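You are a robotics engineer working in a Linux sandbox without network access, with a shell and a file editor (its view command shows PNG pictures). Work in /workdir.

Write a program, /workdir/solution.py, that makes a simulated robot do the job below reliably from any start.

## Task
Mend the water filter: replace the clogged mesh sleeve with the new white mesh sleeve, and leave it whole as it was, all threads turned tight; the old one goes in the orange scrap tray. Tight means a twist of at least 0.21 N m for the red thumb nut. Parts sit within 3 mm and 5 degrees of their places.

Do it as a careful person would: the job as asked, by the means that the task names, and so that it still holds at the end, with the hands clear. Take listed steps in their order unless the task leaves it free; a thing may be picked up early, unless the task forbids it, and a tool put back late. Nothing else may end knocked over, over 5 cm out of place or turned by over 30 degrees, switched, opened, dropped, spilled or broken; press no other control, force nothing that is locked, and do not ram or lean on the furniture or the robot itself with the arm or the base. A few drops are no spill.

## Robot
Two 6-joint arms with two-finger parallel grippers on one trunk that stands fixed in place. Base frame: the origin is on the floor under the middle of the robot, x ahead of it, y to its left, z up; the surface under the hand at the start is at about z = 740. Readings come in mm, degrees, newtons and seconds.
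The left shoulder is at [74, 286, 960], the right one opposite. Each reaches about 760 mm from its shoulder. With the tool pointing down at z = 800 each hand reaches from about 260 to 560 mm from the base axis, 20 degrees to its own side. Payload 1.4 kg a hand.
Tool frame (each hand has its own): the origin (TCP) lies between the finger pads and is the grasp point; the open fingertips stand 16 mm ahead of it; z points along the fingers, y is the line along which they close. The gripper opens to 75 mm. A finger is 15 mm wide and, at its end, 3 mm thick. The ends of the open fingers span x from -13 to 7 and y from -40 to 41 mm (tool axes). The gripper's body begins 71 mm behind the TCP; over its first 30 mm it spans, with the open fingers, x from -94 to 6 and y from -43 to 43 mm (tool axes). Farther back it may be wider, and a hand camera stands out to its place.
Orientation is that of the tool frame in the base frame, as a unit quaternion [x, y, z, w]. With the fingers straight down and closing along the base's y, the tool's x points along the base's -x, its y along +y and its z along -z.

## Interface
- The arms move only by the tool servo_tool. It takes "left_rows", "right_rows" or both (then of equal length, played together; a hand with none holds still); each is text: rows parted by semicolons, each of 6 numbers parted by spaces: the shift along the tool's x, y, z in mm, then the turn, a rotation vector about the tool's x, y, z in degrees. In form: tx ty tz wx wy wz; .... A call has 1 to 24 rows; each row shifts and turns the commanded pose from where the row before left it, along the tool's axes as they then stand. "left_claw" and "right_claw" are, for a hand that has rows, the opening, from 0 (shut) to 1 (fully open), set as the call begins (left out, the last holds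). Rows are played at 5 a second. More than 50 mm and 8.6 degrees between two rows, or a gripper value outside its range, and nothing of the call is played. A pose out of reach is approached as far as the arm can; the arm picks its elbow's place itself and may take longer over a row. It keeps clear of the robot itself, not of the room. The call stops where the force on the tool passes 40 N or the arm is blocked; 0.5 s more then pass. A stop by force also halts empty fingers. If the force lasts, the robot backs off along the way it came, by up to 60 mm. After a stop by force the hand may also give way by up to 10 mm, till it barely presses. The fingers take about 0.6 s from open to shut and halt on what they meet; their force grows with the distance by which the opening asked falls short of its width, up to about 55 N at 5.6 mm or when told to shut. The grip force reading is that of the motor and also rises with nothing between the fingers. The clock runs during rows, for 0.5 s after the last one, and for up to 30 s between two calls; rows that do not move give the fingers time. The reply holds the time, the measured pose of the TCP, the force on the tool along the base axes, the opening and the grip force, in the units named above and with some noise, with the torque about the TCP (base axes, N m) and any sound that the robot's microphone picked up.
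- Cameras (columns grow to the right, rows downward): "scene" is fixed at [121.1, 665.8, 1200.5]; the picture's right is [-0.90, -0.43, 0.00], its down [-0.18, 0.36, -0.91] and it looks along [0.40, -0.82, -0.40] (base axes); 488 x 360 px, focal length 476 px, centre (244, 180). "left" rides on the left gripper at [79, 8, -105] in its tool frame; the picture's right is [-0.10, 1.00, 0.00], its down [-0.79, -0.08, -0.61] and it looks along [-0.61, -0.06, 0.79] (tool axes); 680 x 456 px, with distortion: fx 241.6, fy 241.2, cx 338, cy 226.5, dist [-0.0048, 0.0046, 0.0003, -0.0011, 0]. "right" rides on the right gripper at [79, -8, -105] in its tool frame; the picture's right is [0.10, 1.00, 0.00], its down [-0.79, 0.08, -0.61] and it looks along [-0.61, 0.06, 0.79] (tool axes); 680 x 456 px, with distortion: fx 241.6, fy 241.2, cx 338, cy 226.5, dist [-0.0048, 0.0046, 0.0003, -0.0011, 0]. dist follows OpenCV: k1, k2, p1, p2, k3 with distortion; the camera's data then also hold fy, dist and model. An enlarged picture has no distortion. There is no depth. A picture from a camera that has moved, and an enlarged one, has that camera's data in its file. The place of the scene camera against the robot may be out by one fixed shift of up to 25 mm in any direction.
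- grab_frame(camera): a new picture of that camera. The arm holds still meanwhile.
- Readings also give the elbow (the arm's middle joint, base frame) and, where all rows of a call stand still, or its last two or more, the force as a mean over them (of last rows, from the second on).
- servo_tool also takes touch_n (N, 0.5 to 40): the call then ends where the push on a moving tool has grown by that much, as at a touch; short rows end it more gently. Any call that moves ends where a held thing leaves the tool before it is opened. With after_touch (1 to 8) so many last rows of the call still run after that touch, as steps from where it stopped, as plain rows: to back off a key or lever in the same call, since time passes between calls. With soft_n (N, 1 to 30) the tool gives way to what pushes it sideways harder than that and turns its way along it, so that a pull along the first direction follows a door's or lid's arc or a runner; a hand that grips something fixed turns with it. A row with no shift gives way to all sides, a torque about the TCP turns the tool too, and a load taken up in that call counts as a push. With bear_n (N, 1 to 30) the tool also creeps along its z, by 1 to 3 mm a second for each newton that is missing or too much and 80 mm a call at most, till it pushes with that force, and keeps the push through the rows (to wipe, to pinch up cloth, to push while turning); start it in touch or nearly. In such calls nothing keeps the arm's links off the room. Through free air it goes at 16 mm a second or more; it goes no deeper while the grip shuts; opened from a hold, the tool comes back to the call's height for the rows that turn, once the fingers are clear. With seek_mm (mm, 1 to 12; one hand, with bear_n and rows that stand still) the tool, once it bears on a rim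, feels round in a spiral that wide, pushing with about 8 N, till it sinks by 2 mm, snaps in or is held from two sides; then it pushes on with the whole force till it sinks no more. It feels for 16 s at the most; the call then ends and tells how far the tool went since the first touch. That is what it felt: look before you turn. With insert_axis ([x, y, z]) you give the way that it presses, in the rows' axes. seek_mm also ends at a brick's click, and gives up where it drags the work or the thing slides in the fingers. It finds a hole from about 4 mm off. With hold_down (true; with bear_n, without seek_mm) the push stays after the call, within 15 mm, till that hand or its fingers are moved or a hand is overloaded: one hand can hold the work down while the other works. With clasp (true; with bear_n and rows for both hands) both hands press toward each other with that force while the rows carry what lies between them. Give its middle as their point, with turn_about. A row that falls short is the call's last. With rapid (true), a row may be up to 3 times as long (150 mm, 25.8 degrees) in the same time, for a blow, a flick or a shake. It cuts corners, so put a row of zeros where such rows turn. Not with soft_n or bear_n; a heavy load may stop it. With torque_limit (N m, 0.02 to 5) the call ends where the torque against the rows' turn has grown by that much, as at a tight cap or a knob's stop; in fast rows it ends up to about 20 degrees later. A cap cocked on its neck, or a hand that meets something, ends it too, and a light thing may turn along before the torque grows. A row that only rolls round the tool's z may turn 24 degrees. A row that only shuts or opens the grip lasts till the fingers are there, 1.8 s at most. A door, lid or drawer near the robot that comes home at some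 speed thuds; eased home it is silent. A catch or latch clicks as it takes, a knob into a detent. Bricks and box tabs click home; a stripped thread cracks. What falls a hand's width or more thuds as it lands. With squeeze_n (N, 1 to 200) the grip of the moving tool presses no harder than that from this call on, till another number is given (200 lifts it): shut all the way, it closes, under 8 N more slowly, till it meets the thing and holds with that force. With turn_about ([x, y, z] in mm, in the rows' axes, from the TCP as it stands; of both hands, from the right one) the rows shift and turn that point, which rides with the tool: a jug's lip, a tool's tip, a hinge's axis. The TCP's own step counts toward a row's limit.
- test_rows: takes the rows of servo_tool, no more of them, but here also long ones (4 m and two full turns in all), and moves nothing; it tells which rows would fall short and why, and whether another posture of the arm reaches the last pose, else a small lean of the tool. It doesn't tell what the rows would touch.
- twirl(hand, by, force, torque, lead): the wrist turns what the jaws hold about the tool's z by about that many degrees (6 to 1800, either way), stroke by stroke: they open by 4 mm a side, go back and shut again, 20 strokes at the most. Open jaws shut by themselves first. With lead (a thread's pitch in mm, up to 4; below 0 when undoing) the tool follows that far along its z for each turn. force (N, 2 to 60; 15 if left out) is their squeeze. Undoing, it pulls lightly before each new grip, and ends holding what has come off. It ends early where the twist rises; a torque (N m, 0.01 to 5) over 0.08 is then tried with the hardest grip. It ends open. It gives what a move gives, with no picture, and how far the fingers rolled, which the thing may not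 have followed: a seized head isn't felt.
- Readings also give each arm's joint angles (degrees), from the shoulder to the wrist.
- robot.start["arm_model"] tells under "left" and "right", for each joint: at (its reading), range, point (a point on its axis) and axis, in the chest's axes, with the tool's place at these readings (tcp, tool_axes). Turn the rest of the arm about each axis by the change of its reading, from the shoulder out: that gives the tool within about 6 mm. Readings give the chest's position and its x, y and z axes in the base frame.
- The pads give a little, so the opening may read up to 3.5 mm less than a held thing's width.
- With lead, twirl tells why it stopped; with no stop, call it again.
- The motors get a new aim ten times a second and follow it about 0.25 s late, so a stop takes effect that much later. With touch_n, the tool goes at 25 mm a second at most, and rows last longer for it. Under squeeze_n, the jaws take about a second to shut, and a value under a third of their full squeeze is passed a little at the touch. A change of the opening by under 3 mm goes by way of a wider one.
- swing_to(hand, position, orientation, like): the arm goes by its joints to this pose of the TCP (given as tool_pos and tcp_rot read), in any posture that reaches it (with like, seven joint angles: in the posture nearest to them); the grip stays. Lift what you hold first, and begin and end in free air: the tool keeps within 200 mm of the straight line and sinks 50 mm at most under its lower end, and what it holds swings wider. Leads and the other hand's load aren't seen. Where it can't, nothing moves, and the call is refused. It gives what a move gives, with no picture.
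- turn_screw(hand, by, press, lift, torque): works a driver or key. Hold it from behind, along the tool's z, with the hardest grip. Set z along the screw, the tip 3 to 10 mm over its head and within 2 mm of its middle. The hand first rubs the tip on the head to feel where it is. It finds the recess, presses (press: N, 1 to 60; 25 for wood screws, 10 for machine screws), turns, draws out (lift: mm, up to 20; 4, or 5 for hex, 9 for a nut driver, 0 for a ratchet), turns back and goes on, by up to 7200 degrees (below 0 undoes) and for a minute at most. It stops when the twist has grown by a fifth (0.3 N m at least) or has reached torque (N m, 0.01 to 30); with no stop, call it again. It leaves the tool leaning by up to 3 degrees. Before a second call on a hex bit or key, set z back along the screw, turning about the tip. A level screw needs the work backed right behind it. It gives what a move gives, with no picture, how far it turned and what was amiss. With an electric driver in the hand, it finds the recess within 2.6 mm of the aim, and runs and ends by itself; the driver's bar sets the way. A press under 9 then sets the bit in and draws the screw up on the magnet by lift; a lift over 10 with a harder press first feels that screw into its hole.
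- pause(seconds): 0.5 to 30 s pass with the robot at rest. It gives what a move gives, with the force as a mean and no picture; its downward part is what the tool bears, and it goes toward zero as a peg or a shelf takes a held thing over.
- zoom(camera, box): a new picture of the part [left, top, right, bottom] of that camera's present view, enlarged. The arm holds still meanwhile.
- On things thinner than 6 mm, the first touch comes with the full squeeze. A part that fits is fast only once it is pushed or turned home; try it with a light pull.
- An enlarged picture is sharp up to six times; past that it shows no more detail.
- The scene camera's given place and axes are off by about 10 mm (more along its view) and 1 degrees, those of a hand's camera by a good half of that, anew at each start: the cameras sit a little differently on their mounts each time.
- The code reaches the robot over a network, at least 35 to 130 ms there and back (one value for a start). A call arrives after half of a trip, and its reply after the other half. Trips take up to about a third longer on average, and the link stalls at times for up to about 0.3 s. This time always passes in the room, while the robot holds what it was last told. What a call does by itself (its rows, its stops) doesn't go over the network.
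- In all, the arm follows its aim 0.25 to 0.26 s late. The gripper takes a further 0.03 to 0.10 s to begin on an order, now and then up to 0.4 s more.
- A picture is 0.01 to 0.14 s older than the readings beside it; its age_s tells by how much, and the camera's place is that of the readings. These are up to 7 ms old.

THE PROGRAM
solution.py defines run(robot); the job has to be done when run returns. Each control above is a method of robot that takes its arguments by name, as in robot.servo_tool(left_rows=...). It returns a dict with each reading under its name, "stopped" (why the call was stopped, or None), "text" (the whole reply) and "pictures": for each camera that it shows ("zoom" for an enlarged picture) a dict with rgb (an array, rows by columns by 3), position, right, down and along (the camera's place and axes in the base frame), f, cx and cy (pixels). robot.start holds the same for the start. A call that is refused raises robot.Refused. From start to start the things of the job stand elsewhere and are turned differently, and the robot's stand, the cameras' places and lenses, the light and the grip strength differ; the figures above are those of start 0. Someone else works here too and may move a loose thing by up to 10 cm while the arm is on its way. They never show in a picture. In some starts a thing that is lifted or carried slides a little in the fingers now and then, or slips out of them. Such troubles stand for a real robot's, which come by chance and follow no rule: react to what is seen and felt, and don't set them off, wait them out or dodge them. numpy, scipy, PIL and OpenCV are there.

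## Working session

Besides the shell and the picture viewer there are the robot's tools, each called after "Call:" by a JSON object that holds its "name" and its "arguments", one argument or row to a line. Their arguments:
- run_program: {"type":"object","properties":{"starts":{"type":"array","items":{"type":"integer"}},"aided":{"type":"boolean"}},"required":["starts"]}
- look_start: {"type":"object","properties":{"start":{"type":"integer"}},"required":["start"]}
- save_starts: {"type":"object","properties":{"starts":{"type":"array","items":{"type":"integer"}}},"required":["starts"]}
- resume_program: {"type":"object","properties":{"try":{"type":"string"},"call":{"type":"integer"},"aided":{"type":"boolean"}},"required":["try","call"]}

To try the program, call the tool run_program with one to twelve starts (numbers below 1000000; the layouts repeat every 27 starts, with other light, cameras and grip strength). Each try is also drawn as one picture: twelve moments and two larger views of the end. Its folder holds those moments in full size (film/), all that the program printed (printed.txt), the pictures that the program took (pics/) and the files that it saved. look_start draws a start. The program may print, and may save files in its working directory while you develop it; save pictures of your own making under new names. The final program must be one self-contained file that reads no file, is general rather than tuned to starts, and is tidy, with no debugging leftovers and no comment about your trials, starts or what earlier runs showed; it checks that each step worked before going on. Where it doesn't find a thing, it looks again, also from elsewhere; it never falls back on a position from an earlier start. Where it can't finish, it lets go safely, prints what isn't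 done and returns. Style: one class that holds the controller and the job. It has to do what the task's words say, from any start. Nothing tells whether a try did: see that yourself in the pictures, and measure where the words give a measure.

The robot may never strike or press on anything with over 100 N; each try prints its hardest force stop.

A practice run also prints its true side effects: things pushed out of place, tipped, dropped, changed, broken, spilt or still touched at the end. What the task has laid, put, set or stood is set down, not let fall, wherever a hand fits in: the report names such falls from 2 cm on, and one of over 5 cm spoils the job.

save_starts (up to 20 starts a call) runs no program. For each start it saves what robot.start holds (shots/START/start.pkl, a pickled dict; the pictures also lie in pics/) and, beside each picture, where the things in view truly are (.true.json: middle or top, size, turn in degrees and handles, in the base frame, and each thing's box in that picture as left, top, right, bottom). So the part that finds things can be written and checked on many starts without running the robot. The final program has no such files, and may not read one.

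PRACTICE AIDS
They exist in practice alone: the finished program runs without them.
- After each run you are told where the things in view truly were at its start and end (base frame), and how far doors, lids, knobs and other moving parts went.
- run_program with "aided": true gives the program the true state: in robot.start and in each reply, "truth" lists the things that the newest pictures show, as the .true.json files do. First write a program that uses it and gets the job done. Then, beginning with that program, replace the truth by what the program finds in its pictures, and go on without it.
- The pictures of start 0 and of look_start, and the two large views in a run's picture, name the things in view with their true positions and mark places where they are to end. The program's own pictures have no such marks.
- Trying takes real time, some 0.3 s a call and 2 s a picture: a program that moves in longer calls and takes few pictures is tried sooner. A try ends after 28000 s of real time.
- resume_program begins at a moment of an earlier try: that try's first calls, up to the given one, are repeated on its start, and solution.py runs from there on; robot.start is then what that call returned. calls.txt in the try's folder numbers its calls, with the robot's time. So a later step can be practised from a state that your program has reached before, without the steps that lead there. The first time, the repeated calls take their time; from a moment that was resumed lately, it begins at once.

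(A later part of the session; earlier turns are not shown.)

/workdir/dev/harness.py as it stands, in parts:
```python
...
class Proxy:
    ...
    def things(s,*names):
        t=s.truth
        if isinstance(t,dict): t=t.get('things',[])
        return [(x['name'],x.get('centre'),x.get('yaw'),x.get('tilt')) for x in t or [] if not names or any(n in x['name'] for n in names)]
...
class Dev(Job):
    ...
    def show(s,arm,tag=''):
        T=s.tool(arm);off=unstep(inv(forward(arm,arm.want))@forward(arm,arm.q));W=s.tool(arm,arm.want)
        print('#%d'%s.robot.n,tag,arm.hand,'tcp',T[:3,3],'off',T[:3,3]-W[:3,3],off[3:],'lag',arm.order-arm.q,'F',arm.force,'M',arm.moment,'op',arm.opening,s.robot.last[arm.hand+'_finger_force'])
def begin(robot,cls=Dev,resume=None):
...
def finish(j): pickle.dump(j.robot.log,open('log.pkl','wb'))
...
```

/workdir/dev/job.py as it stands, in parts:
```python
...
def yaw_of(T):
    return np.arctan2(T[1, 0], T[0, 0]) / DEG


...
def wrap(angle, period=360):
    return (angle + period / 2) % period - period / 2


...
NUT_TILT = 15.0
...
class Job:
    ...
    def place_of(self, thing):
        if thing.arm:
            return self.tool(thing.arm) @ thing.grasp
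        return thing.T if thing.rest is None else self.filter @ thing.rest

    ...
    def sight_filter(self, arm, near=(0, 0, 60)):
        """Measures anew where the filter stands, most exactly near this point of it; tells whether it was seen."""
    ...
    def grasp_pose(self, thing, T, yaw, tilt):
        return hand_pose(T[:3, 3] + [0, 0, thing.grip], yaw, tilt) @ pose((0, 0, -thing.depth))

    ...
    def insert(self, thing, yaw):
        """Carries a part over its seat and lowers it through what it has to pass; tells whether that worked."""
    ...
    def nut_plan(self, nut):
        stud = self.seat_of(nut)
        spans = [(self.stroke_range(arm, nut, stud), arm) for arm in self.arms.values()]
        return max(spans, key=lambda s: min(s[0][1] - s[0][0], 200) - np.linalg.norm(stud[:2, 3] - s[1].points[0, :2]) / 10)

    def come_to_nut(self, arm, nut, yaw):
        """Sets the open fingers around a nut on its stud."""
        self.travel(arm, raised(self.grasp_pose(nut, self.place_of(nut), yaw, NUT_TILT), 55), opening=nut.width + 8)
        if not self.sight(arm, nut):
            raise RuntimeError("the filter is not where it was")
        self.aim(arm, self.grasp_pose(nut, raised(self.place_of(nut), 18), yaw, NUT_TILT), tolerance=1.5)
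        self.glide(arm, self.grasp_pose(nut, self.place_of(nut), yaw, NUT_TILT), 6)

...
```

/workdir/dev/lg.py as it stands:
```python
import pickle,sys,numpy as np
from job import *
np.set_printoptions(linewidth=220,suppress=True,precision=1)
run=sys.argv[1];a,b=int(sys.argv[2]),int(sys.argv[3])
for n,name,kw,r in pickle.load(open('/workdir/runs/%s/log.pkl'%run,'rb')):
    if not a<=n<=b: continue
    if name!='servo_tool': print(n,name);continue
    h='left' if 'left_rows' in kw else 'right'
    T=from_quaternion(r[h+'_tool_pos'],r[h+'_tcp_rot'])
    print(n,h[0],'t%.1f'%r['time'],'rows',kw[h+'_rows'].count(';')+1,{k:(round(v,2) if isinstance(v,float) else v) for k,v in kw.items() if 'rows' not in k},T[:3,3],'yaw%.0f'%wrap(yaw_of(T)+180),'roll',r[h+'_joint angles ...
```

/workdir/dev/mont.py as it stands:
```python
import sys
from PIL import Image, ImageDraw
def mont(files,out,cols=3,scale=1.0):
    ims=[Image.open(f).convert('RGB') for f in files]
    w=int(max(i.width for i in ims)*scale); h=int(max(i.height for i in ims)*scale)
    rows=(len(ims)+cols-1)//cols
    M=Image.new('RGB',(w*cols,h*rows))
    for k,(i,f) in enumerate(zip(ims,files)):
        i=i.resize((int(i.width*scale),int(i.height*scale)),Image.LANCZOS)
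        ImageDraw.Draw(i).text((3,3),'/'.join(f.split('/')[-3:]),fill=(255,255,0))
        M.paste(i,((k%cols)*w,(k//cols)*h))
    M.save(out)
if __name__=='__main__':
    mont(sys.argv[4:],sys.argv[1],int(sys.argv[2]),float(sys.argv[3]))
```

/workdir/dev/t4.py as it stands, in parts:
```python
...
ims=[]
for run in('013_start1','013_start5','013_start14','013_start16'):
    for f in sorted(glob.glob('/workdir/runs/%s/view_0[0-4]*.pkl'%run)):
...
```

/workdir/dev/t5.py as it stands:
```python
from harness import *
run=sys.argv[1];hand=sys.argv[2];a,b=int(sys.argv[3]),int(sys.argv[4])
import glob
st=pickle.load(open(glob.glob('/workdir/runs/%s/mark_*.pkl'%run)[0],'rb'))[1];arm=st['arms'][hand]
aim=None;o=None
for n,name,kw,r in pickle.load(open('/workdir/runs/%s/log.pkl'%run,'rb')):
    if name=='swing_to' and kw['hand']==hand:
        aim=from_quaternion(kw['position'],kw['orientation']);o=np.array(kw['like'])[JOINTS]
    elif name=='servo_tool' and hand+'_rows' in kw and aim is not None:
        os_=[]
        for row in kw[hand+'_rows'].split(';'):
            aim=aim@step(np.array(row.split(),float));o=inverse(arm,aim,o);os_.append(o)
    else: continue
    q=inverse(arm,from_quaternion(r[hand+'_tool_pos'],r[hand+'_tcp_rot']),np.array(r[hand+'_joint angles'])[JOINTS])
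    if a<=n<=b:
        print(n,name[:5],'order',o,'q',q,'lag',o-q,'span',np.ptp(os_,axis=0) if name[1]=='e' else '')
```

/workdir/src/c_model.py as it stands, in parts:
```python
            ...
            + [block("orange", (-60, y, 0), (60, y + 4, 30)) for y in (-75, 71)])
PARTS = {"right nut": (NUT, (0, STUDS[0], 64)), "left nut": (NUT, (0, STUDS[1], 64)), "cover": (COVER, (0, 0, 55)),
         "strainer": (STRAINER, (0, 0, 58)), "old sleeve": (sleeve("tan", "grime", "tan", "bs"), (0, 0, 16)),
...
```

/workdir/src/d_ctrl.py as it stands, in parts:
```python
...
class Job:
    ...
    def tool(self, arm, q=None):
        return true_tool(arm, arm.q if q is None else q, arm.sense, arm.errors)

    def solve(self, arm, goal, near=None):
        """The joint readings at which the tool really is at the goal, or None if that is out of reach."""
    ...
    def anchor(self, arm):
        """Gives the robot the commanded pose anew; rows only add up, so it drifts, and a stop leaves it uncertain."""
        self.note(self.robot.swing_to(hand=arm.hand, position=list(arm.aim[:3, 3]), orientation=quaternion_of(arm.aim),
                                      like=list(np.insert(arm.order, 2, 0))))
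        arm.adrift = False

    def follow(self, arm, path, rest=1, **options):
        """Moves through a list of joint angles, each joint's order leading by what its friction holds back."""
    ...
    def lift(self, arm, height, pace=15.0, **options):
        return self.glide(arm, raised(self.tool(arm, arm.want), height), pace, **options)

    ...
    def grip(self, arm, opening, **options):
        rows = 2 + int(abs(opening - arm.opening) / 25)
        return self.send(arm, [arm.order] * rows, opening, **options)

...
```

```bash
cd /workdir; head -30 runs/015_start1/printed.txt | cut -c1-220;  python3 dev/mont.py dev/m.png 4 0.7 $(ls runs/015_start1/fit_*.jpg | head -14) $(ls runs/015_start1/fit_*.jpg | tail -2); cd dev; python3 lg.py 015_start1 306 345 | cut -c1-200;  python3 t5.py 015_start1 left 306 335
```

```text
-135.5590262319146 84.4409737680854 left
MARK pn call 317 t 558.0
#327  left tcp [443.18 114.55 832.02] off [-1.02  0.63 -0.29] [-0.12  0.23 -0.01] lag [-0.16  0.95  0.32 -0.65  0.44  0.33] F [ 0.7 -2.2  3.2] M [ 0.28  0.21 -0.05] op 28.7 50.8
h 7.832289790942355
#328  left tcp [443.17 114.55 831.62] off [-1.02  0.64  5.64] [-0.12  0.23 -0.01] lag [-0.16  1.54  0.88 -1.81  0.44  0.33] F [-0.4 -0.7  6.4] M [ 0.19  0.14 -0.04] op 28.7 51.1
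h 7.433487099558874
MARK on call 328 t 570.9
#329 135 left tcp [450.71 116.49 831.61] off [0.79 1.2  0.54] [ 0.   -0.13 -0.81] lag [ 0.07  0.77 -0.51  0.59  0.56 -0.91] F [-2.3  1.9  0.2] M [0.03 0.07 0.05] op 28.6 51.0
   seen [-0.82 -0.    7.87] 7.329308936694741 0.8588957055214724
#335 355 left tcp [448.37 114.01 832.83] off [-0.84  0.14  2.52] [-0.1  -0.62 -1.04] lag [ 0.04  1.04 -0.47  0.21  1.06 -1.15] F [-1.   0.1  0.2] M [0.08 0.39 0.06] op 28.8 51.0
   seen [-1.   -0.17  7.29] 6.565420047805851 0.852760736196319
#341 575 left tcp [448.37 113.64 831.43] off [-0.84 -0.23 -0.11] [ 0.37 -0.72 -0.58] lag [-0.02  0.43 -0.12 -0.01  0.97 -0.64] F [-4.1 -0.2  0.3] M [0.07 0.39 0.07] op 28.0 51.4
   seen [-0.36  0.02  6.09] 5.801531158916962 0.8758620689655172
#347 795 left tcp [448.04 113.33 830.58] off [-1.17 -0.54 -0.19] [ 0.08 -0.95 -0.7 ] lag [ 0.05  0.6  -0.42  0.29  1.3  -0.73] F [-1.4 -0.2  0.4] M [-0.06 -0.01  0.1 ] op 28.3 51.4
   seen [-0.73  0.    5.58] 5.037642270028073 0.8588957055214724
#353 1015 left tcp [449.27 115.25 829.78] off [ 0.05  1.38 -0.24] [ 0.1 -0.7 -0.7] lag [ 0.28  0.6  -0.41  0.31  1.05 -0.51] F [-3.4  1.3 -0.3] M [-0.01 -0.04  0.05] op 28.9 51.0
   seen [-0.8  -0.01  4.94] 4.2737533811391835 0.8701298701298701
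#359 1235 left tcp [448.76 115.09 828.86] off [-0.46  1.22 -0.39] [ 0.04 -0.58 -0.79] lag [ 0.18  0.74 -0.69  0.57  0.97 -0.73] F [-5.3  1.8  0.9] M [-0.04 -0.04  0.04] op 28.6 50.4
   seen [-1.09  0.17  3.59] 3.5098644922502946 0.8533333333333334
#365 1455 left tcp [448.24 114.22 828.41] off [-0.97  0.35 -0.07] [ 0.21 -0.91 -0.46] lag [ 0.15  0.58 -0.36  0.11  1.21 -0.35] F [-4.1  1.3  0.5] M [-0.08 -0.08  0.07] op 28.3 51.3
   seen [-0.57  0.02  3.14] 2.745975603361406 0.8671328671328671
#371 1675 left tcp [449.24 113.82 827.88] off [ 0.01 -0.04  0.16] [ 0.18 -0.55 -0.59] lag [ 0.02  0.53 -0.2   0.21  0.89 -0.66] F [0.7 0.5 0.9] M [-0.22 -0.11  0.06] op 28.7 51.5
   seen [-0.92 -0.01  2.64] 1.982086714472517 0.852760736196319
#377 1895 left tcp [449.54 115.65 826.77] off [ 0.3   1.72 -0.19] [ 0.04 -0.59 -0.79] lag [ 0.29  0.65 -0.49  0.42  0.96 -0.61] F [-4.1  1.4  0.1] M [0.1  0.04 0.09] op 28.5 50.7
   seen [-1.68  0.32  1.64] 1.218197825583628 0.8282208588957055
#383 2115 left tcp [449.35 114.25 826.23] off [0.14 0.38 0.04] [ 0.15 -0.09 -0.28] lag [-0.09  0.77 -0.62  0.63  0.48 -0.52] F [0.2 0.  1.2] M [-0.19 -0.18  0.03] op 27.8 51.3
   seen [-1.32  0.04  1.34] 0.45430893669473926 0.8235294117647058
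MARK down call 388 t 663.8
0.45430893669473926 2115.5590262319147
390 2125.5590262319147 roll lag -0.37 [0.05 0.58 0.02] [ 4.1 -2.6 -2.1] 28.6
307 l t544.6 rows 1 {} [439.3  53.1 892. ] yaw14 roll 45.8 F [2.0, -1.5, -1.4] M [-0.02, -0.04, 0.02] op 74.6 0.1 
308 l t548.4 rows 16 {'left_claw': 0.71} [303.1 109.1 893. ] yaw-53 roll -14.0 F [1.9, -1.1, 0.9] M [0.02, -0.02, 0.03] op 53.8 0.1 
309 swing_to
310 l t550.9 rows 6 {} [301.6 107.5 809.1] yaw-54 roll -14.4 F [-0.3, 0.9, 0.8] M [0.03, 0.04, 0.01] op 53.8 0.1 
311 zoom
312 l t553.1 rows 7 {} [301.  107.  782.1] yaw-54 roll -14.1 F [0.8, -0.4, 0.3] M [-0.01, 0.02, 0.02] op 53.8 0.2 
313 zoom
314 l t554.9 rows 5 {} [299.8 108.6 764.3] yaw-53 roll -14.1 F [-0.6, 0.1, 1.1] M [0.04, 0.0, -0.01] op 53.8 0.0 
315 l t556.5 rows 4 {'left_claw': 0.0} [300.  109.  764.1] yaw-53 roll -14.3 F [-0.1, -0.4, 0.8] M [0.04, 0.01, 0.03] op 28.7 51.3 
316 l t558.0 rows 5 {} [302.6 107.1 782.2] yaw-53 roll -14.3 F [0.0, 0.3, -1.0] M [-0.02, -0.05, 0.02] op 28.7 51.3 
317 zoom
318 l t559.3 rows 2 {} [301.9 108.1 802.2] yaw-53 roll -14.3 F [0.6, -0.6, -1.5] M [-0.03, -0.08, 0.0] op 28.7 50.9 
319 l t562.3 rows 12 {} [433.7 125.2 867. ] yaw0 roll 23.8 F [-1.7, 0.9, 0.0] M [-0.05, -0.01, -0.02] op 28.7 50.8 
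320 swing_to
321 zoom
322 zoom
323 l t565.2 rows 6 {} [433.3 126.8 849. ] yaw1 roll 24.1 F [0.0, -0.6, 0.9] M [-0.01, 0.03, -0.03] op 28.7 51.1 
324 l t567.2 rows 7 {} [435.3 126.  851. ] yaw1 roll 24.1 F [-0.7, -0.4, 1.5] M [0.0, 0.03, -0.02] op 28.7 51.1 
325 zoom
326 zoom
327 l t569.5 rows 7 {} [434.3 126.1 835. ] yaw0 roll 24.2 F [0.7, -2.2, 3.2] M [0.28, 0.21, -0.05] op 28.7 50.8 
328 l t570.9 rows 4 {} [434.3 126.1 834.6] yaw0 roll 24.2 F [-0.4, -0.7, 6.4] M [0.19, 0.14, -0.04] op 28.7 51.1 
329 l t573.3 rows 9 {'rapid': True, 'left_claw': 0.0} [442.9 126.5 833.4] yaw-135 roll -111.3 F [-2.3, 1.9, 0.2] M [0.03, 0.07, 0.05] op 28.6 51.0 
330 l t576.1 rows 9 {'rapid': True, 'left_claw': 0.5} [437.1 124.9 838.5] yaw0 roll 24.0 F [0.8, -0.6, -0.6] M [-0.01, 0.0, -0.06] op 37.6 0.0 
331 zoom
332 zoom
333 l t578.5 rows 7 {'rapid': True, 'left_claw': 0.5} [437.4 122.  834.9] yaw85 roll 110.3 F [-4.1, 3.2, -0.8] M [0.05, -0.08, -0.03] op 37.6 0.0 
334 swing_to
335 l t582.9 rows 14 {'rapid': True, 'left_claw': 0.0} [440.6 123.9 834.6] yaw-136 roll -111.0 F [-1.0, 0.1, 0.2] M [0.08, 0.39, 0.06] op 28.8 51.0 
336 l t585.5 rows 9 {'rapid': True, 'left_claw': 0.5} [438.9 124.5 839.7] yaw0 roll 23.9 F [0.1, 0.6, 0.3] M [-0.04, 0.04, -0.06] op 38.2 0.2 
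337 zoom
338 zoom
339 l t587.8 rows 7 {'rapid': True, 'left_claw': 0.5} [438.1 121.2 834.2] yaw85 roll 110.2 F [-0.4, -0.5, 0.0] M [0.0, 0.02, -0.03] op 38.2 0.1 
340 swing_to
341 l t592.2 rows 14 {'rapid': True, 'left_claw': 0.0} [440.6 123.5 833.1] yaw-136 roll -111.5 F [-4.1, -0.2, 0.3] M [0.07, 0.39, 0.07] op 28.0 51.4 
342 l t594.8 rows 9 {'rapid': True, 'left_claw': 0.5} [436.8 126.5 835.5] yaw0 roll 23.9 F [-2.8, 0.9, -0.1] M [0.0, -0.05, -0.03] op 37.0 0.0 
343 zoom
344 zoom
345 l t597.2 rows 7 {'rapid': True, 'left_claw': 0.5} [437.7 121.5 833.3] yaw85 roll 110.3 F [-2.3, 1.3, 1.5] M [0.07, -0.03, -0.05] op 37.0 0.0 
309 swing order [ 38.4    3.27 120.78  37.05  85.86 -14.62] q [ 38.22   4.03 120.23  37.64  86.28 -14.26] lag [ 0.17 -0.76  0.55 -0.59 -0.42 -0.37] span 
310 servo order [ 38.65  14.91 130.49  17.61  85.86 -14.65] q [ 38.46  14.3  130.16  17.87  86.09 -14.37] lag [ 0.18  0.61  0.33 -0.26 -0.23 -0.28] span [ 0.17  7.38  6.15 13.53  0.    0.02]
312 servo order [ 38.78  19.43 132.52  11.05  85.98 -14.18] q [ 38.61  18.86 132.24  11.22  86.14 -14.23] lag [ 0.17  0.56  0.28 -0.16 -0.15  0.04] span [0.04 2.61 1.05 3.66 0.04 0.14]
314 servo order [ 38.46  22.79 133.57   6.65  85.9  -14.3 ] q [ 38.54  22.06 133.43   7.08  86.21 -14.06] lag [-0.07  0.73  0.14 -0.43 -0.31 -0.24] span [0.2  2.11 0.61 2.72 0.05 0.07]
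315 servo order [ 38.46  22.79 133.57   6.65  85.9  -14.3 ] q [ 38.46  22.09 133.45   7.04  86.18 -14.24] lag [ 0.    0.7   0.12 -0.39 -0.27 -0.06] span [0. 0. 0. 0. 0. 0.]
316 servo order [ 38.47  18.02 131.48  11.71  85.9  -14.29] q [ 38.44  18.84 132.31  10.84  86.17 -14.29] lag [ 0.03 -0.83 -0.83  0.87 -0.27 -0.01] span [0.   1.75 1.12 2.27 0.   0.  ]
318 servo order [ 38.48  14.47 130.08  16.65  85.91 -14.28] q [ 38.37  15.17 131.15  15.68  86.15 -14.35] lag [ 0.11 -0.69 -1.07  0.97 -0.24  0.07] span [0.   1.   0.45 1.45 0.   0.  ]
319 servo order [24.8  28.86 93.8  41.48 96.36 24.47] q [24.88 28.08 94.94 40.41 95.63 23.83] lag [-0.08  0.78 -1.15  1.07  0.73  0.64] span [12.28 12.22 32.75 22.41  9.09 34.8 ]
320 swing order [24.8  28.86 93.8  41.48 96.36 24.47] q [24.89 28.17 94.6  40.79 95.59 23.85] lag [-0.09  0.69 -0.8   0.7   0.78  0.62] span 
323 servo order [24.61 29.96 98.   35.84 96.35 24.49] q [24.7  29.19 97.63 36.51 95.7  24.1 ] lag [-0.08  0.77  0.37 -0.67  0.66  0.39] span [0.   0.84 1.17 2.   0.   0.  ]
324 servo order [24.66 30.08 97.63 36.1  96.36 24.5 ] q [24.74 29.21 97.16 36.67 95.85 24.11] lag [-0.08  0.87  0.47 -0.57  0.52  0.4 ] span [0.01 2.62 2.47 3.4  0.   0.  ]
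327 servo order [24.66 31.52 99.3  32.98 96.36 24.5 ] q [24.81 30.57 98.98 33.64 95.92 24.17] lag [-0.16  0.95  0.32 -0.65  0.44  0.33] span [0.   1.09 1.22 2.3  0.   0.  ]
328 servo order [24.66 32.15 99.91 31.75 96.36 24.5 ] q [24.81 30.61 99.02 33.56 95.92 24.17] lag [-0.16  1.54  0.88 -1.81  0.44  0.33] span [0.   0.32 0.3  0.62 0.   0.  ]
329 servo order [  24.13   37.6    87.88   57.38   75.96 -112.15] q [  24.06   36.82   88.39   56.79   75.39 -111.24] lag [ 0.07  0.77 -0.51  0.59  0.56 -0.91] span [  0.58   6.51  12.02  25.68  22.07 136.65]
330 servo order [25.03 31.15 96.89 35.3  96.72 24.39] q [24.92 30.84 97.66 34.67 96.17 24.01] lag [ 0.11  0.31 -0.78  0.63  0.55  0.38] span [  0.99   7.81  11.05  25.37  22.42 136.54]
333 servo order [ 25.4   37.58  87.44  58.25 103.14 110.63] q [ 25.04  36.7   88.21  57.63 103.46 110.21] lag [ 0.36  0.88 -0.77  0.62 -0.33  0.42] span [ 0.48  6.42  9.45 22.96  8.33 86.24]
334 swing order [ 25.4   37.58  87.44  58.25 103.14 110.63] q [ 25.21  36.68  88.18  57.56 103.52 110.37] lag [ 0.19  0.89 -0.74  0.7  -0.38  0.26] span 
335 servo order [  24.36   37.66   87.96   57.24   75.96 -112.15] q [  24.32   36.62   88.43   57.03   74.9  -111.  ] lag [ 0.04  1.04 -0.47  0.21  1.06 -1.15] span [  1.21   7.59  11.63  26.43  30.86 222.78]
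```

View /workdir/dev/m.png

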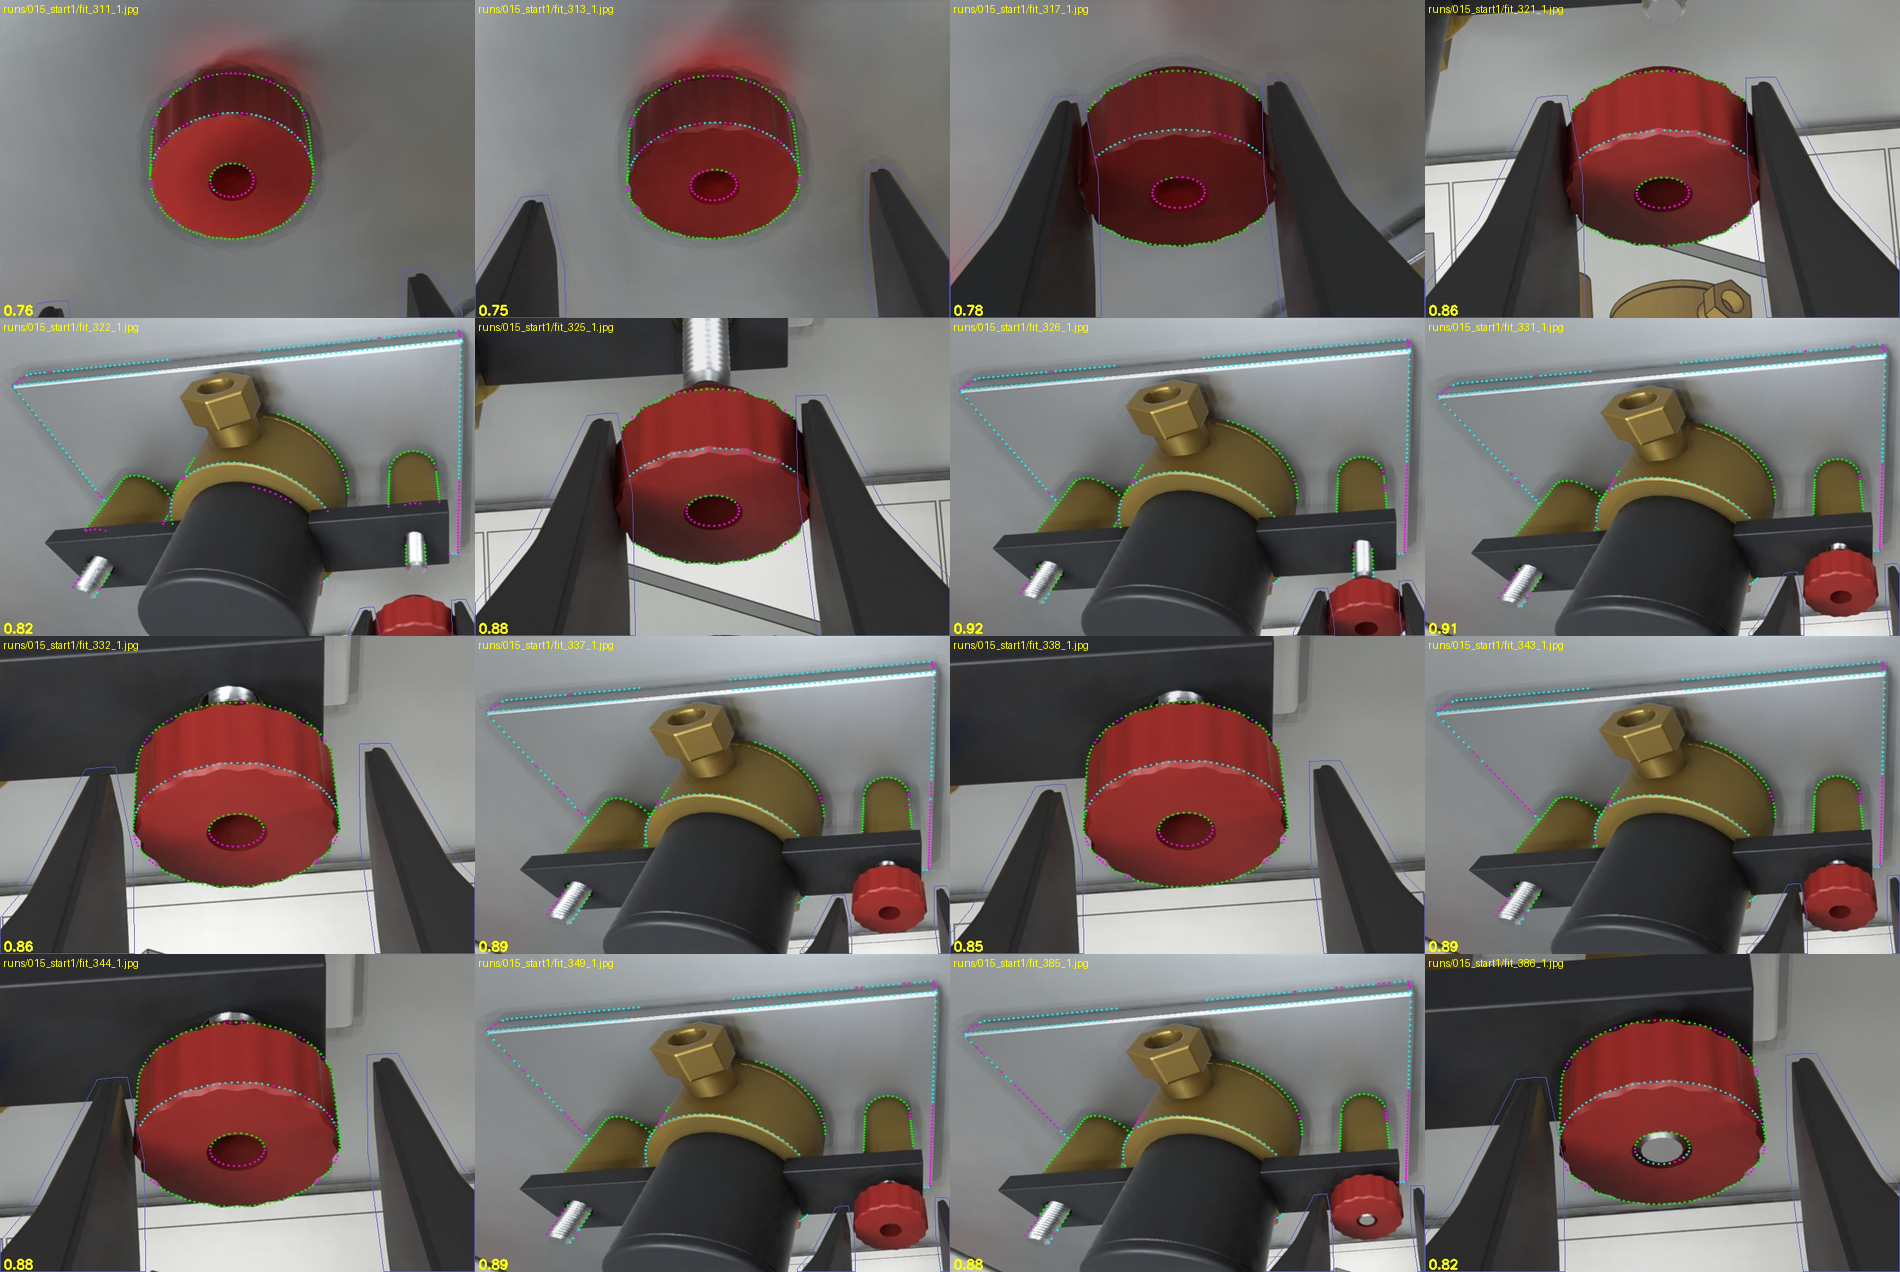

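```bash
cd /workdir; cat > solution.py <<'E'
import sys,traceback; sys.path.insert(0,'/workdir/dev')
from harness import *
def run(robot):
    j=begin(robot,resume=('013_start5','cal'))
    try: go(j)
    except Exception: traceback.print_exc(file=sys.stdout)
    finally: finish(j)
def go(j):
    t=j.things['right nut'];(low,high),a=j.nut_plan(t);print(low,high,a.hand)
    y0=(low+high)/2+10;j.come_to_nut(a,t,y0);seat=j.place_of(t);Y=[y0]
    def now(): return wrap(yaw_of(j.tool(a))+180-y0)
    def turn(d,n=1,rest=0,**o):
        path=[a.want]
        for k in range(n): Y[0]+=d/n;path.append(j.solve(a,j.grasp_pose(t,seat,Y[0],NUT_TILT),path[-1]))
        ok=j.follow(a,path[1:],rest=rest,**o)
        if not ok: Y[0]=y0+now()
        return ok
    def rep(tag=''): print(j.robot.n,tag,'cmd %.1f at %.1f lag %.2f Mz %.2f roll %.2f'%(Y[0]-y0,now(),(a.order-a.q)[5],a.moment[2],-a.moment@j.tool(a)[:3,2]),a.moment[:2],a.force,a.opening)
    def steps(d,n,stop=9):
        for k in range(n):
            turn(d,rest=0);rep()
            if abs(a.moment[2])>stop: break
    j.grip(a,0);rep('A');steps(3,10);turn(25,3);rep('B');turn(-25,3);steps(-3,25,0.39)
    j.grip(a,0);rep('hold');j.grip(a,37);rep('open');j.grip(a,0);rep('shut');steps(3,9)
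    for pace,lim,o in((6,.1,{}),(6,.05,{}),(8,.15,{}),(16,.1,dict(rapid=True))):
        turn(70-(Y[0]-y0),6);j.anchor(a);rep('C %d %.2f'%(pace,lim));turn(-75,int(75/pace),torque_limit=lim,**o);rep('stop');print(j.robot.last['text'][:0],j.robot.last['stopped']);j.grip(a,0);rep('after')
    turn(20-(Y[0]-y0),3)
    for sq in(6,10,14):
        j.grip(a,37);turn(40-(Y[0]-y0),4);j.anchor(a);j.grip(a,0,squeeze_n=sq);j.grip(a,0);rep('D %d'%sq);print(j.robot.last[a.hand+'_finger_force']);steps(-8,9,0.45)
    j.grip(a,37,squeeze_n=200);turn(40-(Y[0]-y0),4);j.anchor(a);j.grip(a,0);rep('E');steps(-4,25,1.3)
    j.grip(a,37);j.lift(a,50);j.sight_filter(a);print(j.filter)
E
```

```text
(no output)
```

Call:
{"name": "resume_program", "arguments": {
  "try": "013_start5",
  "call": 42
}}

```text
start 5: the program ran to its end; ended at 227 s after 139 calls; force stops 0; side effects: none; picture: runs/016_start5/film.png
truly, at the start (base frame, mm): 
truly, at the end (base frame, mm): 
3
148  cmd -24.0 at -23.2 lag 1.26 Mz 0.12 roll 0.11 [ 0.02 -0.05] [-0.5 -1.  -1.8] 29.0
149  cmd -32.0 at -30.5 lag 1.78 Mz 0.25 roll 0.21 [ 0.11 -0.08] [ 0.1 -1.7 -1.2] 28.9
153 E cmd 40.0 at 40.1 lag -0.36 Mz -0.04 roll 0.02 [-0.13 -0.19] [-1.9 -0.2 -0.6] 28.5
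154  cmd 36.0 at 37.9 lag 1.94 Mz 0.27 roll 0.17 [-0.03  0.4 ] [3.4 0.8 3.6] 28.5
155  cmd 32.0 at 34.5 lag 2.64 Mz 0.29 roll 0.21 [-0.02  0.31] [3.5 0.9 0.5] 28.5
156  cmd 28.0 at 31.2 lag 3.28 Mz 0.50 roll 0.49 [-0.05  0.01] [1.2 0.3 1. ] 28.5
157  cmd 24.0 at 27.3 lag 3.41 Mz 0.54 roll 0.50 [-0.01  0.11] [ 1.6  1.  -2.5] 28.5
158  cmd 20.0 at 23.3 lag 3.31 Mz 0.52 roll 0.47 [0.07 0.07] [ 2.  -0.8  0.2] 27.9
159  cmd 16.0 at 19.6 lag 3.58 Mz 0.54 roll 0.46 [0.1  0.22] [ 3.5 -0.2 -1.7] 27.9
160  cmd 12.0 at 16.1 lag 4.11 Mz 0.62 roll 0.55 [0.04 0.22] [ 2.7  0.1 -1.3] 27.9
161  cmd 8.0 at 13.1 lag 5.03 Mz 0.85 roll 0.74 [0.06 0.35] [ 5.7 -0.7  0.3] 27.9
162  cmd 4.0 at 9.2 lag 5.13 Mz 0.80 roll 0.69 [0.17 0.28] [ 4.8 -0.1 -0.5] 27.9
163  cmd 0.0 at 5.6 lag 5.51 Mz 0.91 roll 0.80 [0.11 0.36] [5.3 0.1 1.1] 28.2
164  cmd -4.0 at 2.0 lag 5.93 Mz 0.97 roll 0.89 [0.05 0.23] [4.7 0.3 0.2] 28.3
165  cmd -8.0 at -1.6 lag 6.33 Mz 1.03 roll 0.94 [0.11 0.21] [ 3.2 -1.8 -0.1] 28.3
166  cmd -12.0 at -5.4 lag 6.45 Mz 0.99 roll 0.89 [0.13 0.29] [ 3.1 -0.7  0.6] 28.4
167  cmd -16.0 at -10.1 lag 5.85 Mz 0.97 roll 0.88 [0.14 0.24] [ 3.1 -2.  -0.3] 28.4
168  cmd -20.0 at -14.6 lag 5.27 Mz 0.82 roll 0.75 [0.12 0.11] [ 0.8 -2.1 -2.5] 29.0
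169  cmd -24.0 at -19.5 lag 4.51 Mz 0.67 roll 0.66 [-0.05 -0.06] [ 1.2  0.9 -0.1] 28.8
170  cmd -28.0 at -24.4 lag 3.66 Mz 0.46 roll 0.46 [-0.07 -0.08] [-1.6 -1.1 -3.7] 28.6
171  cmd -32.0 at -28.4 lag 3.78 Mz 0.55 roll 0.56 [-0.12 -0.04] [-1.2 -0.9 -4.2] 28.4
172  cmd -36.0 at -32.0 lag 4.09 Mz 0.62 roll 0.55 [0.2  0.01] [-2.1 -2.  -4. ] 27.8
173  cmd -40.0 at -34.6 lag 5.48 Mz 0.82 roll 0.74 [ 0.19 -0.03] [-1.5 -2.  -2.4] 27.9
174  cmd -44.0 at -37.8 lag 6.22 Mz 0.95 roll 0.87 [0.21 0.03] [-1.  -1.1 -0.5] 28.4
175  cmd -48.0 at -42.1 lag 5.87 Mz 0.91 roll 0.86 [0.11 0.06] [-1.9 -3.   0.1] 28.6
176  cmd -52.0 at -46.2 lag 5.67 Mz 0.80 roll 0.75 [0.13 0.1 ] [-1.2 -2.9  0.3] 28.7
177  cmd -56.0 at -51.5 lag 4.41 Mz 0.71 roll 0.65 [0.19 0.07] [-2.8 -3.  -0.1] 28.7
178  cmd -60.0 at -56.2 lag 3.82 Mz 0.53 roll 0.49 [0.14 0.04] [-3.  -2.1 -0.5] 28.5
[[   1.      0.06    0.    436.32]
 [  -0.06    1.      0.   -107.51]
 [   0.      0.      1.    740.99]
 [   0.      0.      0.      1.  ]]
```

```bash
cd /workdir; cat runs/016_start5/printed.txt
```

```text
-91.94866728244324 133.05133271755676 right
49 A cmd 0.0 at 0.4 lag 0.27 Mz -0.01 roll -0.04 [0.07 0.14] [1.3 0.3 3.7] 28.8
50  cmd 3.0 at 2.1 lag -1.16 Mz -0.15 roll -0.18 [0.1  0.08] [-0.9 -0.3  0.7] 28.8
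51  cmd 6.0 at 5.0 lag -1.17 Mz -0.12 roll -0.17 [0.23 0.02] [-1.  -0.9  3.5] 28.8
52  cmd 9.0 at 8.3 lag -0.93 Mz -0.11 roll -0.17 [0.23 0.12] [-2.5 -0.7  2.1] 28.8
53  cmd 12.0 at 11.5 lag -0.77 Mz -0.03 roll -0.06 [0.17 0.02] [-2.1 -1.9  0.4] 28.8
54  cmd 15.0 at 14.3 lag -0.94 Mz -0.06 roll -0.08 [ 0.17 -0.04] [-2.6 -1.1 -0.4] 28.8
55  cmd 18.0 at 17.5 lag -0.71 Mz -0.07 roll -0.11 [0.03 0.17] [-0.9 -0.7  0. ] 28.8
56  cmd 21.0 at 20.3 lag -0.90 Mz -0.03 roll -0.04 [ 0.14 -0.04] [-3.3 -1.7  0. ] 28.8
57  cmd 24.0 at 23.3 lag -0.90 Mz -0.03 roll -0.10 [0.11 0.27] [-0.6 -0.4 -0.5] 28.8
58  cmd 27.0 at 26.3 lag -0.86 Mz -0.03 roll -0.08 [0.03 0.22] [-1.8 -0.2  1.5] 28.8
59  cmd 30.0 at 29.2 lag -0.99 Mz -0.05 roll -0.09 [0.06 0.17] [-1.4  0.6  1.6] 28.8
60 B cmd 55.0 at 54.2 lag -1.00 Mz -0.03 roll -0.12 [0.12 0.33] [-1.4 -1.1 -0.1] 28.8
62  cmd 27.0 at 27.0 lag 0.54 Mz 0.06 roll -0.01 [0.01 0.3 ] [ 4.1  0.2 -0.1] 28.8
63  cmd 24.0 at 24.6 lag 1.06 Mz 0.06 roll 0.12 [-0.07 -0.23] [ 1.3  0.7 -0.4] 28.8
64  cmd 21.0 at 21.7 lag 1.18 Mz 0.04 roll 0.11 [-0.12 -0.26] [ 0.4  0.7 -0.8] 28.8
65  cmd 18.0 at 18.3 lag 0.69 Mz 0.00 roll 0.04 [-0.14 -0.1 ] [3.5 1.  0. ] 28.8
66  cmd 15.0 at 15.6 lag 1.06 Mz 0.06 roll 0.11 [-0.1  -0.21] [ 0.5  1.2 -1.4] 28.8
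67  cmd 12.0 at 12.6 lag 1.04 Mz 0.05 roll 0.11 [-0.11 -0.26] [ 1.8  1.4 -0.3] 28.8
68  cmd 9.0 at 9.7 lag 1.09 Mz 0.00 roll 0.06 [-0.14 -0.21] [ 2.8  0.6 -4. ] 28.8
69  cmd 6.0 at 6.8 lag 1.12 Mz 0.10 roll 0.14 [-0.07 -0.19] [ 1.2  1.2 -1.8] 28.8
70  cmd 3.0 at 3.8 lag 1.07 Mz 0.06 roll 0.10 [-0.22  0.02] [ 2.5  1.1 -0.5] 28.8
71  cmd -0.0 at 1.0 lag 1.32 Mz 0.11 roll 0.16 [-0.18 -0.13] [ 1.1  1.3 -2.8] 28.8
72  cmd -3.0 at -1.8 lag 1.36 Mz 0.15 roll 0.20 [-0.21 -0.11] [ 2.1  1.7 -0.9] 28.8
73  cmd -6.0 at -4.4 lag 1.71 Mz 0.25 roll 0.25 [-0.05  0.04] [ 2.3  0.2 -1.2] 28.8
74  cmd -9.0 at -7.0 lag 2.22 Mz 0.23 roll 0.28 [-0.26  0.08] [ 3.6  1.3 -0.3] 28.8
75  cmd -12.0 at -9.8 lag 2.34 Mz 0.32 roll 0.35 [-0.17  0.05] [1.1 0.1 0.1] 28.8
76  cmd -15.0 at -12.9 lag 2.34 Mz 0.30 roll 0.33 [-0.18  0.08] [ 1.6  0.2 -1.3] 28.8
77  cmd -18.0 at -15.2 lag 2.91 Mz 0.36 roll 0.38 [-0.16  0.09] [ 2.   0.9 -1.8] 28.8
78  cmd -21.0 at -17.8 lag 3.35 Mz 0.41 roll 0.43 [-0.14  0.02] [ 1.5  0.  -1.2] 28.8
79 hold cmd -21.0 at -18.2 lag 2.96 Mz 0.34 roll 0.40 [-0.27  0.01] [ 1.5 -0.5 -2.3] 28.8
80 open cmd -21.0 at -20.6 lag 0.67 Mz 0.05 roll 0.05 [0.01 0.01] [ 0.6  0.5 -0.8] 36.6
81 shut cmd -21.0 at -20.5 lag 0.74 Mz 0.08 roll 0.07 [0.02 0.04] [1.2 0.4 0.3] 28.6
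82  cmd -18.0 at -19.6 lag -1.86 Mz -0.26 roll -0.20 [-0.2  -0.06] [ 2.1  1.9 -0.1] 28.6
83  cmd -15.0 at -16.7 lag -2.02 Mz -0.31 roll -0.24 [-0.24 -0.05] [1.9 2.2 0.2] 28.6
84  cmd -12.0 at -13.7 lag -2.00 Mz -0.34 roll -0.32 [-0.11  0.31] [ 3.7  3.1 -0.1] 28.6
85  cmd -9.0 at -10.1 lag -1.47 Mz -0.20 roll -0.23 [ 0.16 -0.02] [-1.6  0.  -1. ] 28.6
86  cmd -6.0 at -7.3 lag -1.68 Mz -0.16 roll -0.16 [-0.01  0.03] [-0.1  1.  -0.1] 28.6
87  cmd -3.0 at -4.0 lag -1.33 Mz -0.17 roll -0.12 [-0.2  -0.01] [0.7 1.2 0.8] 28.6
88  cmd -0.0 at -0.9 lag -1.27 Mz -0.12 roll -0.06 [-0.21 -0.05] [ 0.5  1.1 -0.4] 28.6
89  cmd 3.0 at 2.2 lag -1.19 Mz -0.09 roll -0.09 [ 0.02 -0.02] [-2.1  0.8 -0.4] 28.6
90  cmd 6.0 at 5.4 lag -0.92 Mz -0.08 roll -0.05 [-0.18  0.04] [0.3 1.1 0.1] 28.6
92 C 6 0.10 cmd 70.0 at 69.8 lag -0.39 Mz -0.01 roll 0.05 [ 0.01 -0.23] [-2.2  0.2  0.2] 28.6
  #93 STOPPED stopped in row 12 (right hand): the torque grew by the amount asked; the commanded pose is now the measured one
93 stop cmd -0.5 at -0.5 lag 0.00 Mz -0.03 roll 0.01 [-0.17 -0.05] [-0.2  0.6  0. ] 28.6
 stopped in row 12 (right hand): the torque grew by the amount asked; the commanded pose is now the measured one
94 after cmd -0.5 at -0.5 lag 0.00 Mz -0.05 roll -0.03 [-0.11  0.01] [ 1.  -0.2  0.3] 28.6
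96 C 6 0.05 cmd 70.0 at 69.7 lag -0.61 Mz -0.02 roll -0.08 [-0.04  0.25] [-0.6 -1.4  1.2] 28.6
  #97 STOPPED stopped in row 4 (right hand): the torque grew by the amount asked; the commanded pose is now the measured one
97 stop cmd 59.8 at 59.8 lag 0.00 Mz -0.04 roll -0.21 [-0.15  0.65] [ 1.6 -0.1  0.6] 28.6
 stopped in row 4 (right hand): the torque grew by the amount asked; the commanded pose is now the measured one
98 after cmd 59.8 at 59.7 lag -0.12 Mz -0.03 roll -0.17 [-0.09  0.56] [2.6 1.1 0.4] 28.6
100 C 8 0.15 cmd 70.0 at 69.7 lag -0.30 Mz -0.03 roll 0.01 [ 0.02 -0.14] [-1.4 -0.6  0. ] 28.6
101 stop cmd -5.0 at -4.0 lag 1.14 Mz 0.14 roll 0.20 [-0.23 -0.09] [3.2 1.6 0.4] 28.6
 None
102 after cmd -5.0 at -4.0 lag 1.12 Mz 0.11 roll 0.12 [-0.07  0.04] [ 3.2  1.2 -0.6] 28.6
104 C 16 0.10 cmd 70.0 at 69.6 lag -0.80 Mz -0.01 roll 0.04 [ 0.09 -0.17] [-2.4 -1.6  0.1] 28.6
  #105 STOPPED stopped in row 4 (right hand): the torque grew by the amount asked; the commanded pose is now the measured one
105 stop cmd 0.1 at 0.1 lag 0.00 Mz -0.02 roll -0.07 [0.16 0.13] [-0.8 -1.8  0. ] 28.6
 stopped in row 4 (right hand): the torque grew by the amount asked; the commanded pose is now the measured one
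106 after cmd 0.1 at 0.1 lag 0.02 Mz 0.04 roll 0.00 [0.12 0.09] [ 0.5 -0.7  0.9] 28.6
112 D 6 cmd 40.0 at 40.5 lag 0.07 Mz -0.02 roll -0.02 [ 0.01 -0.02] [-2.5 -1.3  0. ] 29.2
5.8
113  cmd 32.0 at 32.1 lag 0.49 Mz 0.00 roll -0.03 [0.07 0.09] [2.2 1.4 1.5] 29.2
114  cmd 24.0 at 24.6 lag 1.03 Mz 0.06 roll 0.05 [-0.05  0.09] [ 3.4  0.4 -1.6] 28.8
115  cmd 16.0 at 16.8 lag 1.13 Mz 0.07 roll 0.05 [0.03 0.05] [3.6 1.5 0.4] 28.8
116  cmd 8.0 at 8.8 lag 1.21 Mz 0.14 roll 0.14 [-0.05  0.01] [2.4 0.  0. ] 29.1
117  cmd 0.0 at 0.9 lag 1.31 Mz 0.15 roll 0.16 [-0.05 -0.02] [2.8 0.9 0.3] 29.5
118  cmd -8.0 at -7.4 lag 0.93 Mz 0.08 roll 0.07 [0.   0.06] [2.2 0.  0.3] 29.7
119  cmd -16.0 at -15.7 lag 0.62 Mz 0.09 roll 0.08 [ 0.04 -0.05] [-1.9 -1.3 -0.7] 29.0
120  cmd -24.0 at -23.5 lag 0.83 Mz 0.09 roll 0.08 [ 0.05 -0.08] [-0.5 -0.7 -0.9] 29.2
121  cmd -32.0 at -31.1 lag 1.27 Mz 0.20 roll 0.20 [-0.04 -0.08] [-2.6 -1.8  0. ] 29.4
126 D 10 cmd 40.0 at 40.2 lag -0.10 Mz 0.01 roll 0.02 [-0.02 -0.05] [-0.8  0.2  0.7] 28.9
9.6
127  cmd 32.0 at 33.6 lag 1.66 Mz 0.25 roll 0.21 [0.07 0.11] [0.2 0.3 2.7] 28.7
128  cmd 24.0 at 25.2 lag 1.52 Mz 0.14 roll 0.10 [0.01 0.17] [ 5.2  0.9 -0.9] 29.3
129  cmd 16.0 at 17.1 lag 1.41 Mz 0.15 roll 0.12 [0.02 0.1 ] [ 2.6  1.6 -1.2] 29.6
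130  cmd 8.0 at 8.7 lag 0.98 Mz 0.09 roll 0.06 [0.07 0.1 ] [3.7 0.5 0.1] 28.9
131  cmd 0.0 at 1.0 lag 1.24 Mz 0.19 roll 0.19 [-0.01  0.  ] [ 2.1 -0.1  0.7] 29.0
132  cmd -8.0 at -6.7 lag 1.59 Mz 0.12 roll 0.13 [-0.06  0.02] [2.1 0.6 0.5] 29.6
133  cmd -16.0 at -15.0 lag 1.35 Mz 0.13 roll 0.12 [ 0.01 -0.02] [0.3 0.5 0.2] 29.6
134  cmd -24.0 at -23.5 lag 0.95 Mz 0.09 roll 0.09 [ 0.01 -0.07] [-2.3 -1.8  0. ] 28.8
135  cmd -32.0 at -31.1 lag 1.15 Mz 0.10 roll 0.09 [ 0.03 -0.05] [-3.  -1.2 -1.1] 29.4
140 D 14 cmd 40.0 at 40.4 lag 0.02 Mz 0.03 roll 0.05 [-0.01 -0.07] [-1.9  0.1  0.2] 28.8
13.1
141  cmd 32.0 at 33.6 lag 1.64 Mz 0.19 roll 0.19 [-0.02 -0.02] [0.3 0.7 1. ] 28.6
142  cmd 24.0 at 25.7 lag 1.97 Mz 0.19 roll 0.19 [-0.03 -0.03] [ 1.8  0.7 -1.1] 29.2
143  cmd 16.0 at 17.6 lag 1.80 Mz 0.21 roll 0.20 [-0.04  0.03] [ 1.2  0.8 -2.1] 29.3
144  cmd 8.0 at 8.9 lag 1.14 Mz 0.15 roll 0.12 [0.06 0.1 ] [ 2.8  0.9 -2.4] 29.0
145  cmd 0.0 at 1.4 lag 1.74 Mz 0.21 roll 0.18 [0.04 0.12] [ 4.7 -0.2 -1.1] 28.3
146  cmd -8.0 at -6.7 lag 1.70 Mz 0.22 roll 0.22 [-0.03 -0.01] [ 1.2 -0.4 -1.5] 29.2
147  cmd -16.0 at -14.8 lag 1.59 Mz 0.17 roll 0.15 [0.04 0.  ] [ 1.7 -0.8 -0.7] 29.3
148  cmd -24.0 at -23.2 lag 1.26 Mz 0.12 roll 0.11 [ 0.02 -0.05] [-0.5 -1.  -1.8] 29.0
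149  cmd -32.0 at -30.5 lag 1.78 Mz 0.25 roll 0.21 [ 0.11 -0.08] [ 0.1 -1.7 -1.2] 28.9
153 E cmd 40.0 at 40.1 lag -0.36 Mz -0.04 roll 0.02 [-0.13 -0.19] [-1.9 -0.2 -0.6] 28.5
154  cmd 36.0 at 37.9 lag 1.94 Mz 0.27 roll 0.17 [-0.03  0.4 ] [3.4 0.8 3.6] 28.5
155  cmd 32.0 at 34.5 lag 2.64 Mz 0.29 roll 0.21 [-0.02  0.31] [3.5 0.9 0.5] 28.5
156  cmd 28.0 at 31.2 lag 3.28 Mz 0.50 roll 0.49 [-0.05  0.01] [1.2 0.3 1. ] 28.5
157  cmd 24.0 at 27.3 lag 3.41 Mz 0.54 roll 0.50 [-0.01  0.11] [ 1.6  1.  -2.5] 28.5
158  cmd 20.0 at 23.3 lag 3.31 Mz 0.52 roll 0.47 [0.07 0.07] [ 2.  -0.8  0.2] 27.9
159  cmd 16.0 at 19.6 lag 3.58 Mz 0.54 roll 0.46 [0.1  0.22] [ 3.5 -0.2 -1.7] 27.9
160  cmd 12.0 at 16.1 lag 4.11 Mz 0.62 roll 0.55 [0.04 0.22] [ 2.7  0.1 -1.3] 27.9
161  cmd 8.0 at 13.1 lag 5.03 Mz 0.85 roll 0.74 [0.06 0.35] [ 5.7 -0.7  0.3] 27.9
162  cmd 4.0 at 9.2 lag 5.13 Mz 0.80 roll 0.69 [0.17 0.28] [ 4.8 -0.1 -0.5] 27.9
163  cmd 0.0 at 5.6 lag 5.51 Mz 0.91 roll 0.80 [0.11 0.36] [5.3 0.1 1.1] 28.2
164  cmd -4.0 at 2.0 lag 5.93 Mz 0.97 roll 0.89 [0.05 0.23] [4.7 0.3 0.2] 28.3
165  cmd -8.0 at -1.6 lag 6.33 Mz 1.03 roll 0.94 [0.11 0.21] [ 3.2 -1.8 -0.1] 28.3
166  cmd -12.0 at -5.4 lag 6.45 Mz 0.99 roll 0.89 [0.13 0.29] [ 3.1 -0.7  0.6] 28.4
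167  cmd -16.0 at -10.1 lag 5.85 Mz 0.97 roll 0.88 [0.14 0.24] [ 3.1 -2.  -0.3] 28.4
168  cmd -20.0 at -14.6 lag 5.27 Mz 0.82 roll 0.75 [0.12 0.11] [ 0.8 -2.1 -2.5] 29.0
169  cmd -24.0 at -19.5 lag 4.51 Mz 0.67 roll 0.66 [-0.05 -0.06] [ 1.2  0.9 -0.1] 28.8
170  cmd -28.0 at -24.4 lag 3.66 Mz 0.46 roll 0.46 [-0.07 -0.08] [-1.6 -1.1 -3.7] 28.6
171  cmd -32.0 at -28.4 lag 3.78 Mz 0.55 roll 0.56 [-0.12 -0.04] [-1.2 -0.9 -4.2] 28.4
172  cmd -36.0 at -32.0 lag 4.09 Mz 0.62 roll 0.55 [0.2  0.01] [-2.1 -2.  -4. ] 27.8
173  cmd -40.0 at -34.6 lag 5.48 Mz 0.82 roll 0.74 [ 0.19 -0.03] [-1.5 -2.  -2.4] 27.9
174  cmd -44.0 at -37.8 lag 6.22 Mz 0.95 roll 0.87 [0.21 0.03] [-1.  -1.1 -0.5] 28.4
175  cmd -48.0 at -42.1 lag 5.87 Mz 0.91 roll 0.86 [0.11 0.06] [-1.9 -3.   0.1] 28.6
176  cmd -52.0 at -46.2 lag 5.67 Mz 0.80 roll 0.75 [0.13 0.1 ] [-1.2 -2.9  0.3] 28.7
177  cmd -56.0 at -51.5 lag 4.41 Mz 0.71 roll 0.65 [0.19 0.07] [-2.8 -3.  -0.1] 28.7
178  cmd -60.0 at -56.2 lag 3.82 Mz 0.53 roll 0.49 [0.14 0.04] [-3.  -2.1 -0.5] 28.5
[[   1.      0.06    0.    436.32]
 [  -0.06    1.      0.   -107.51]
 [   0.      0.      1.    740.99]
 [   0.      0.      0.      1.  ]]
```

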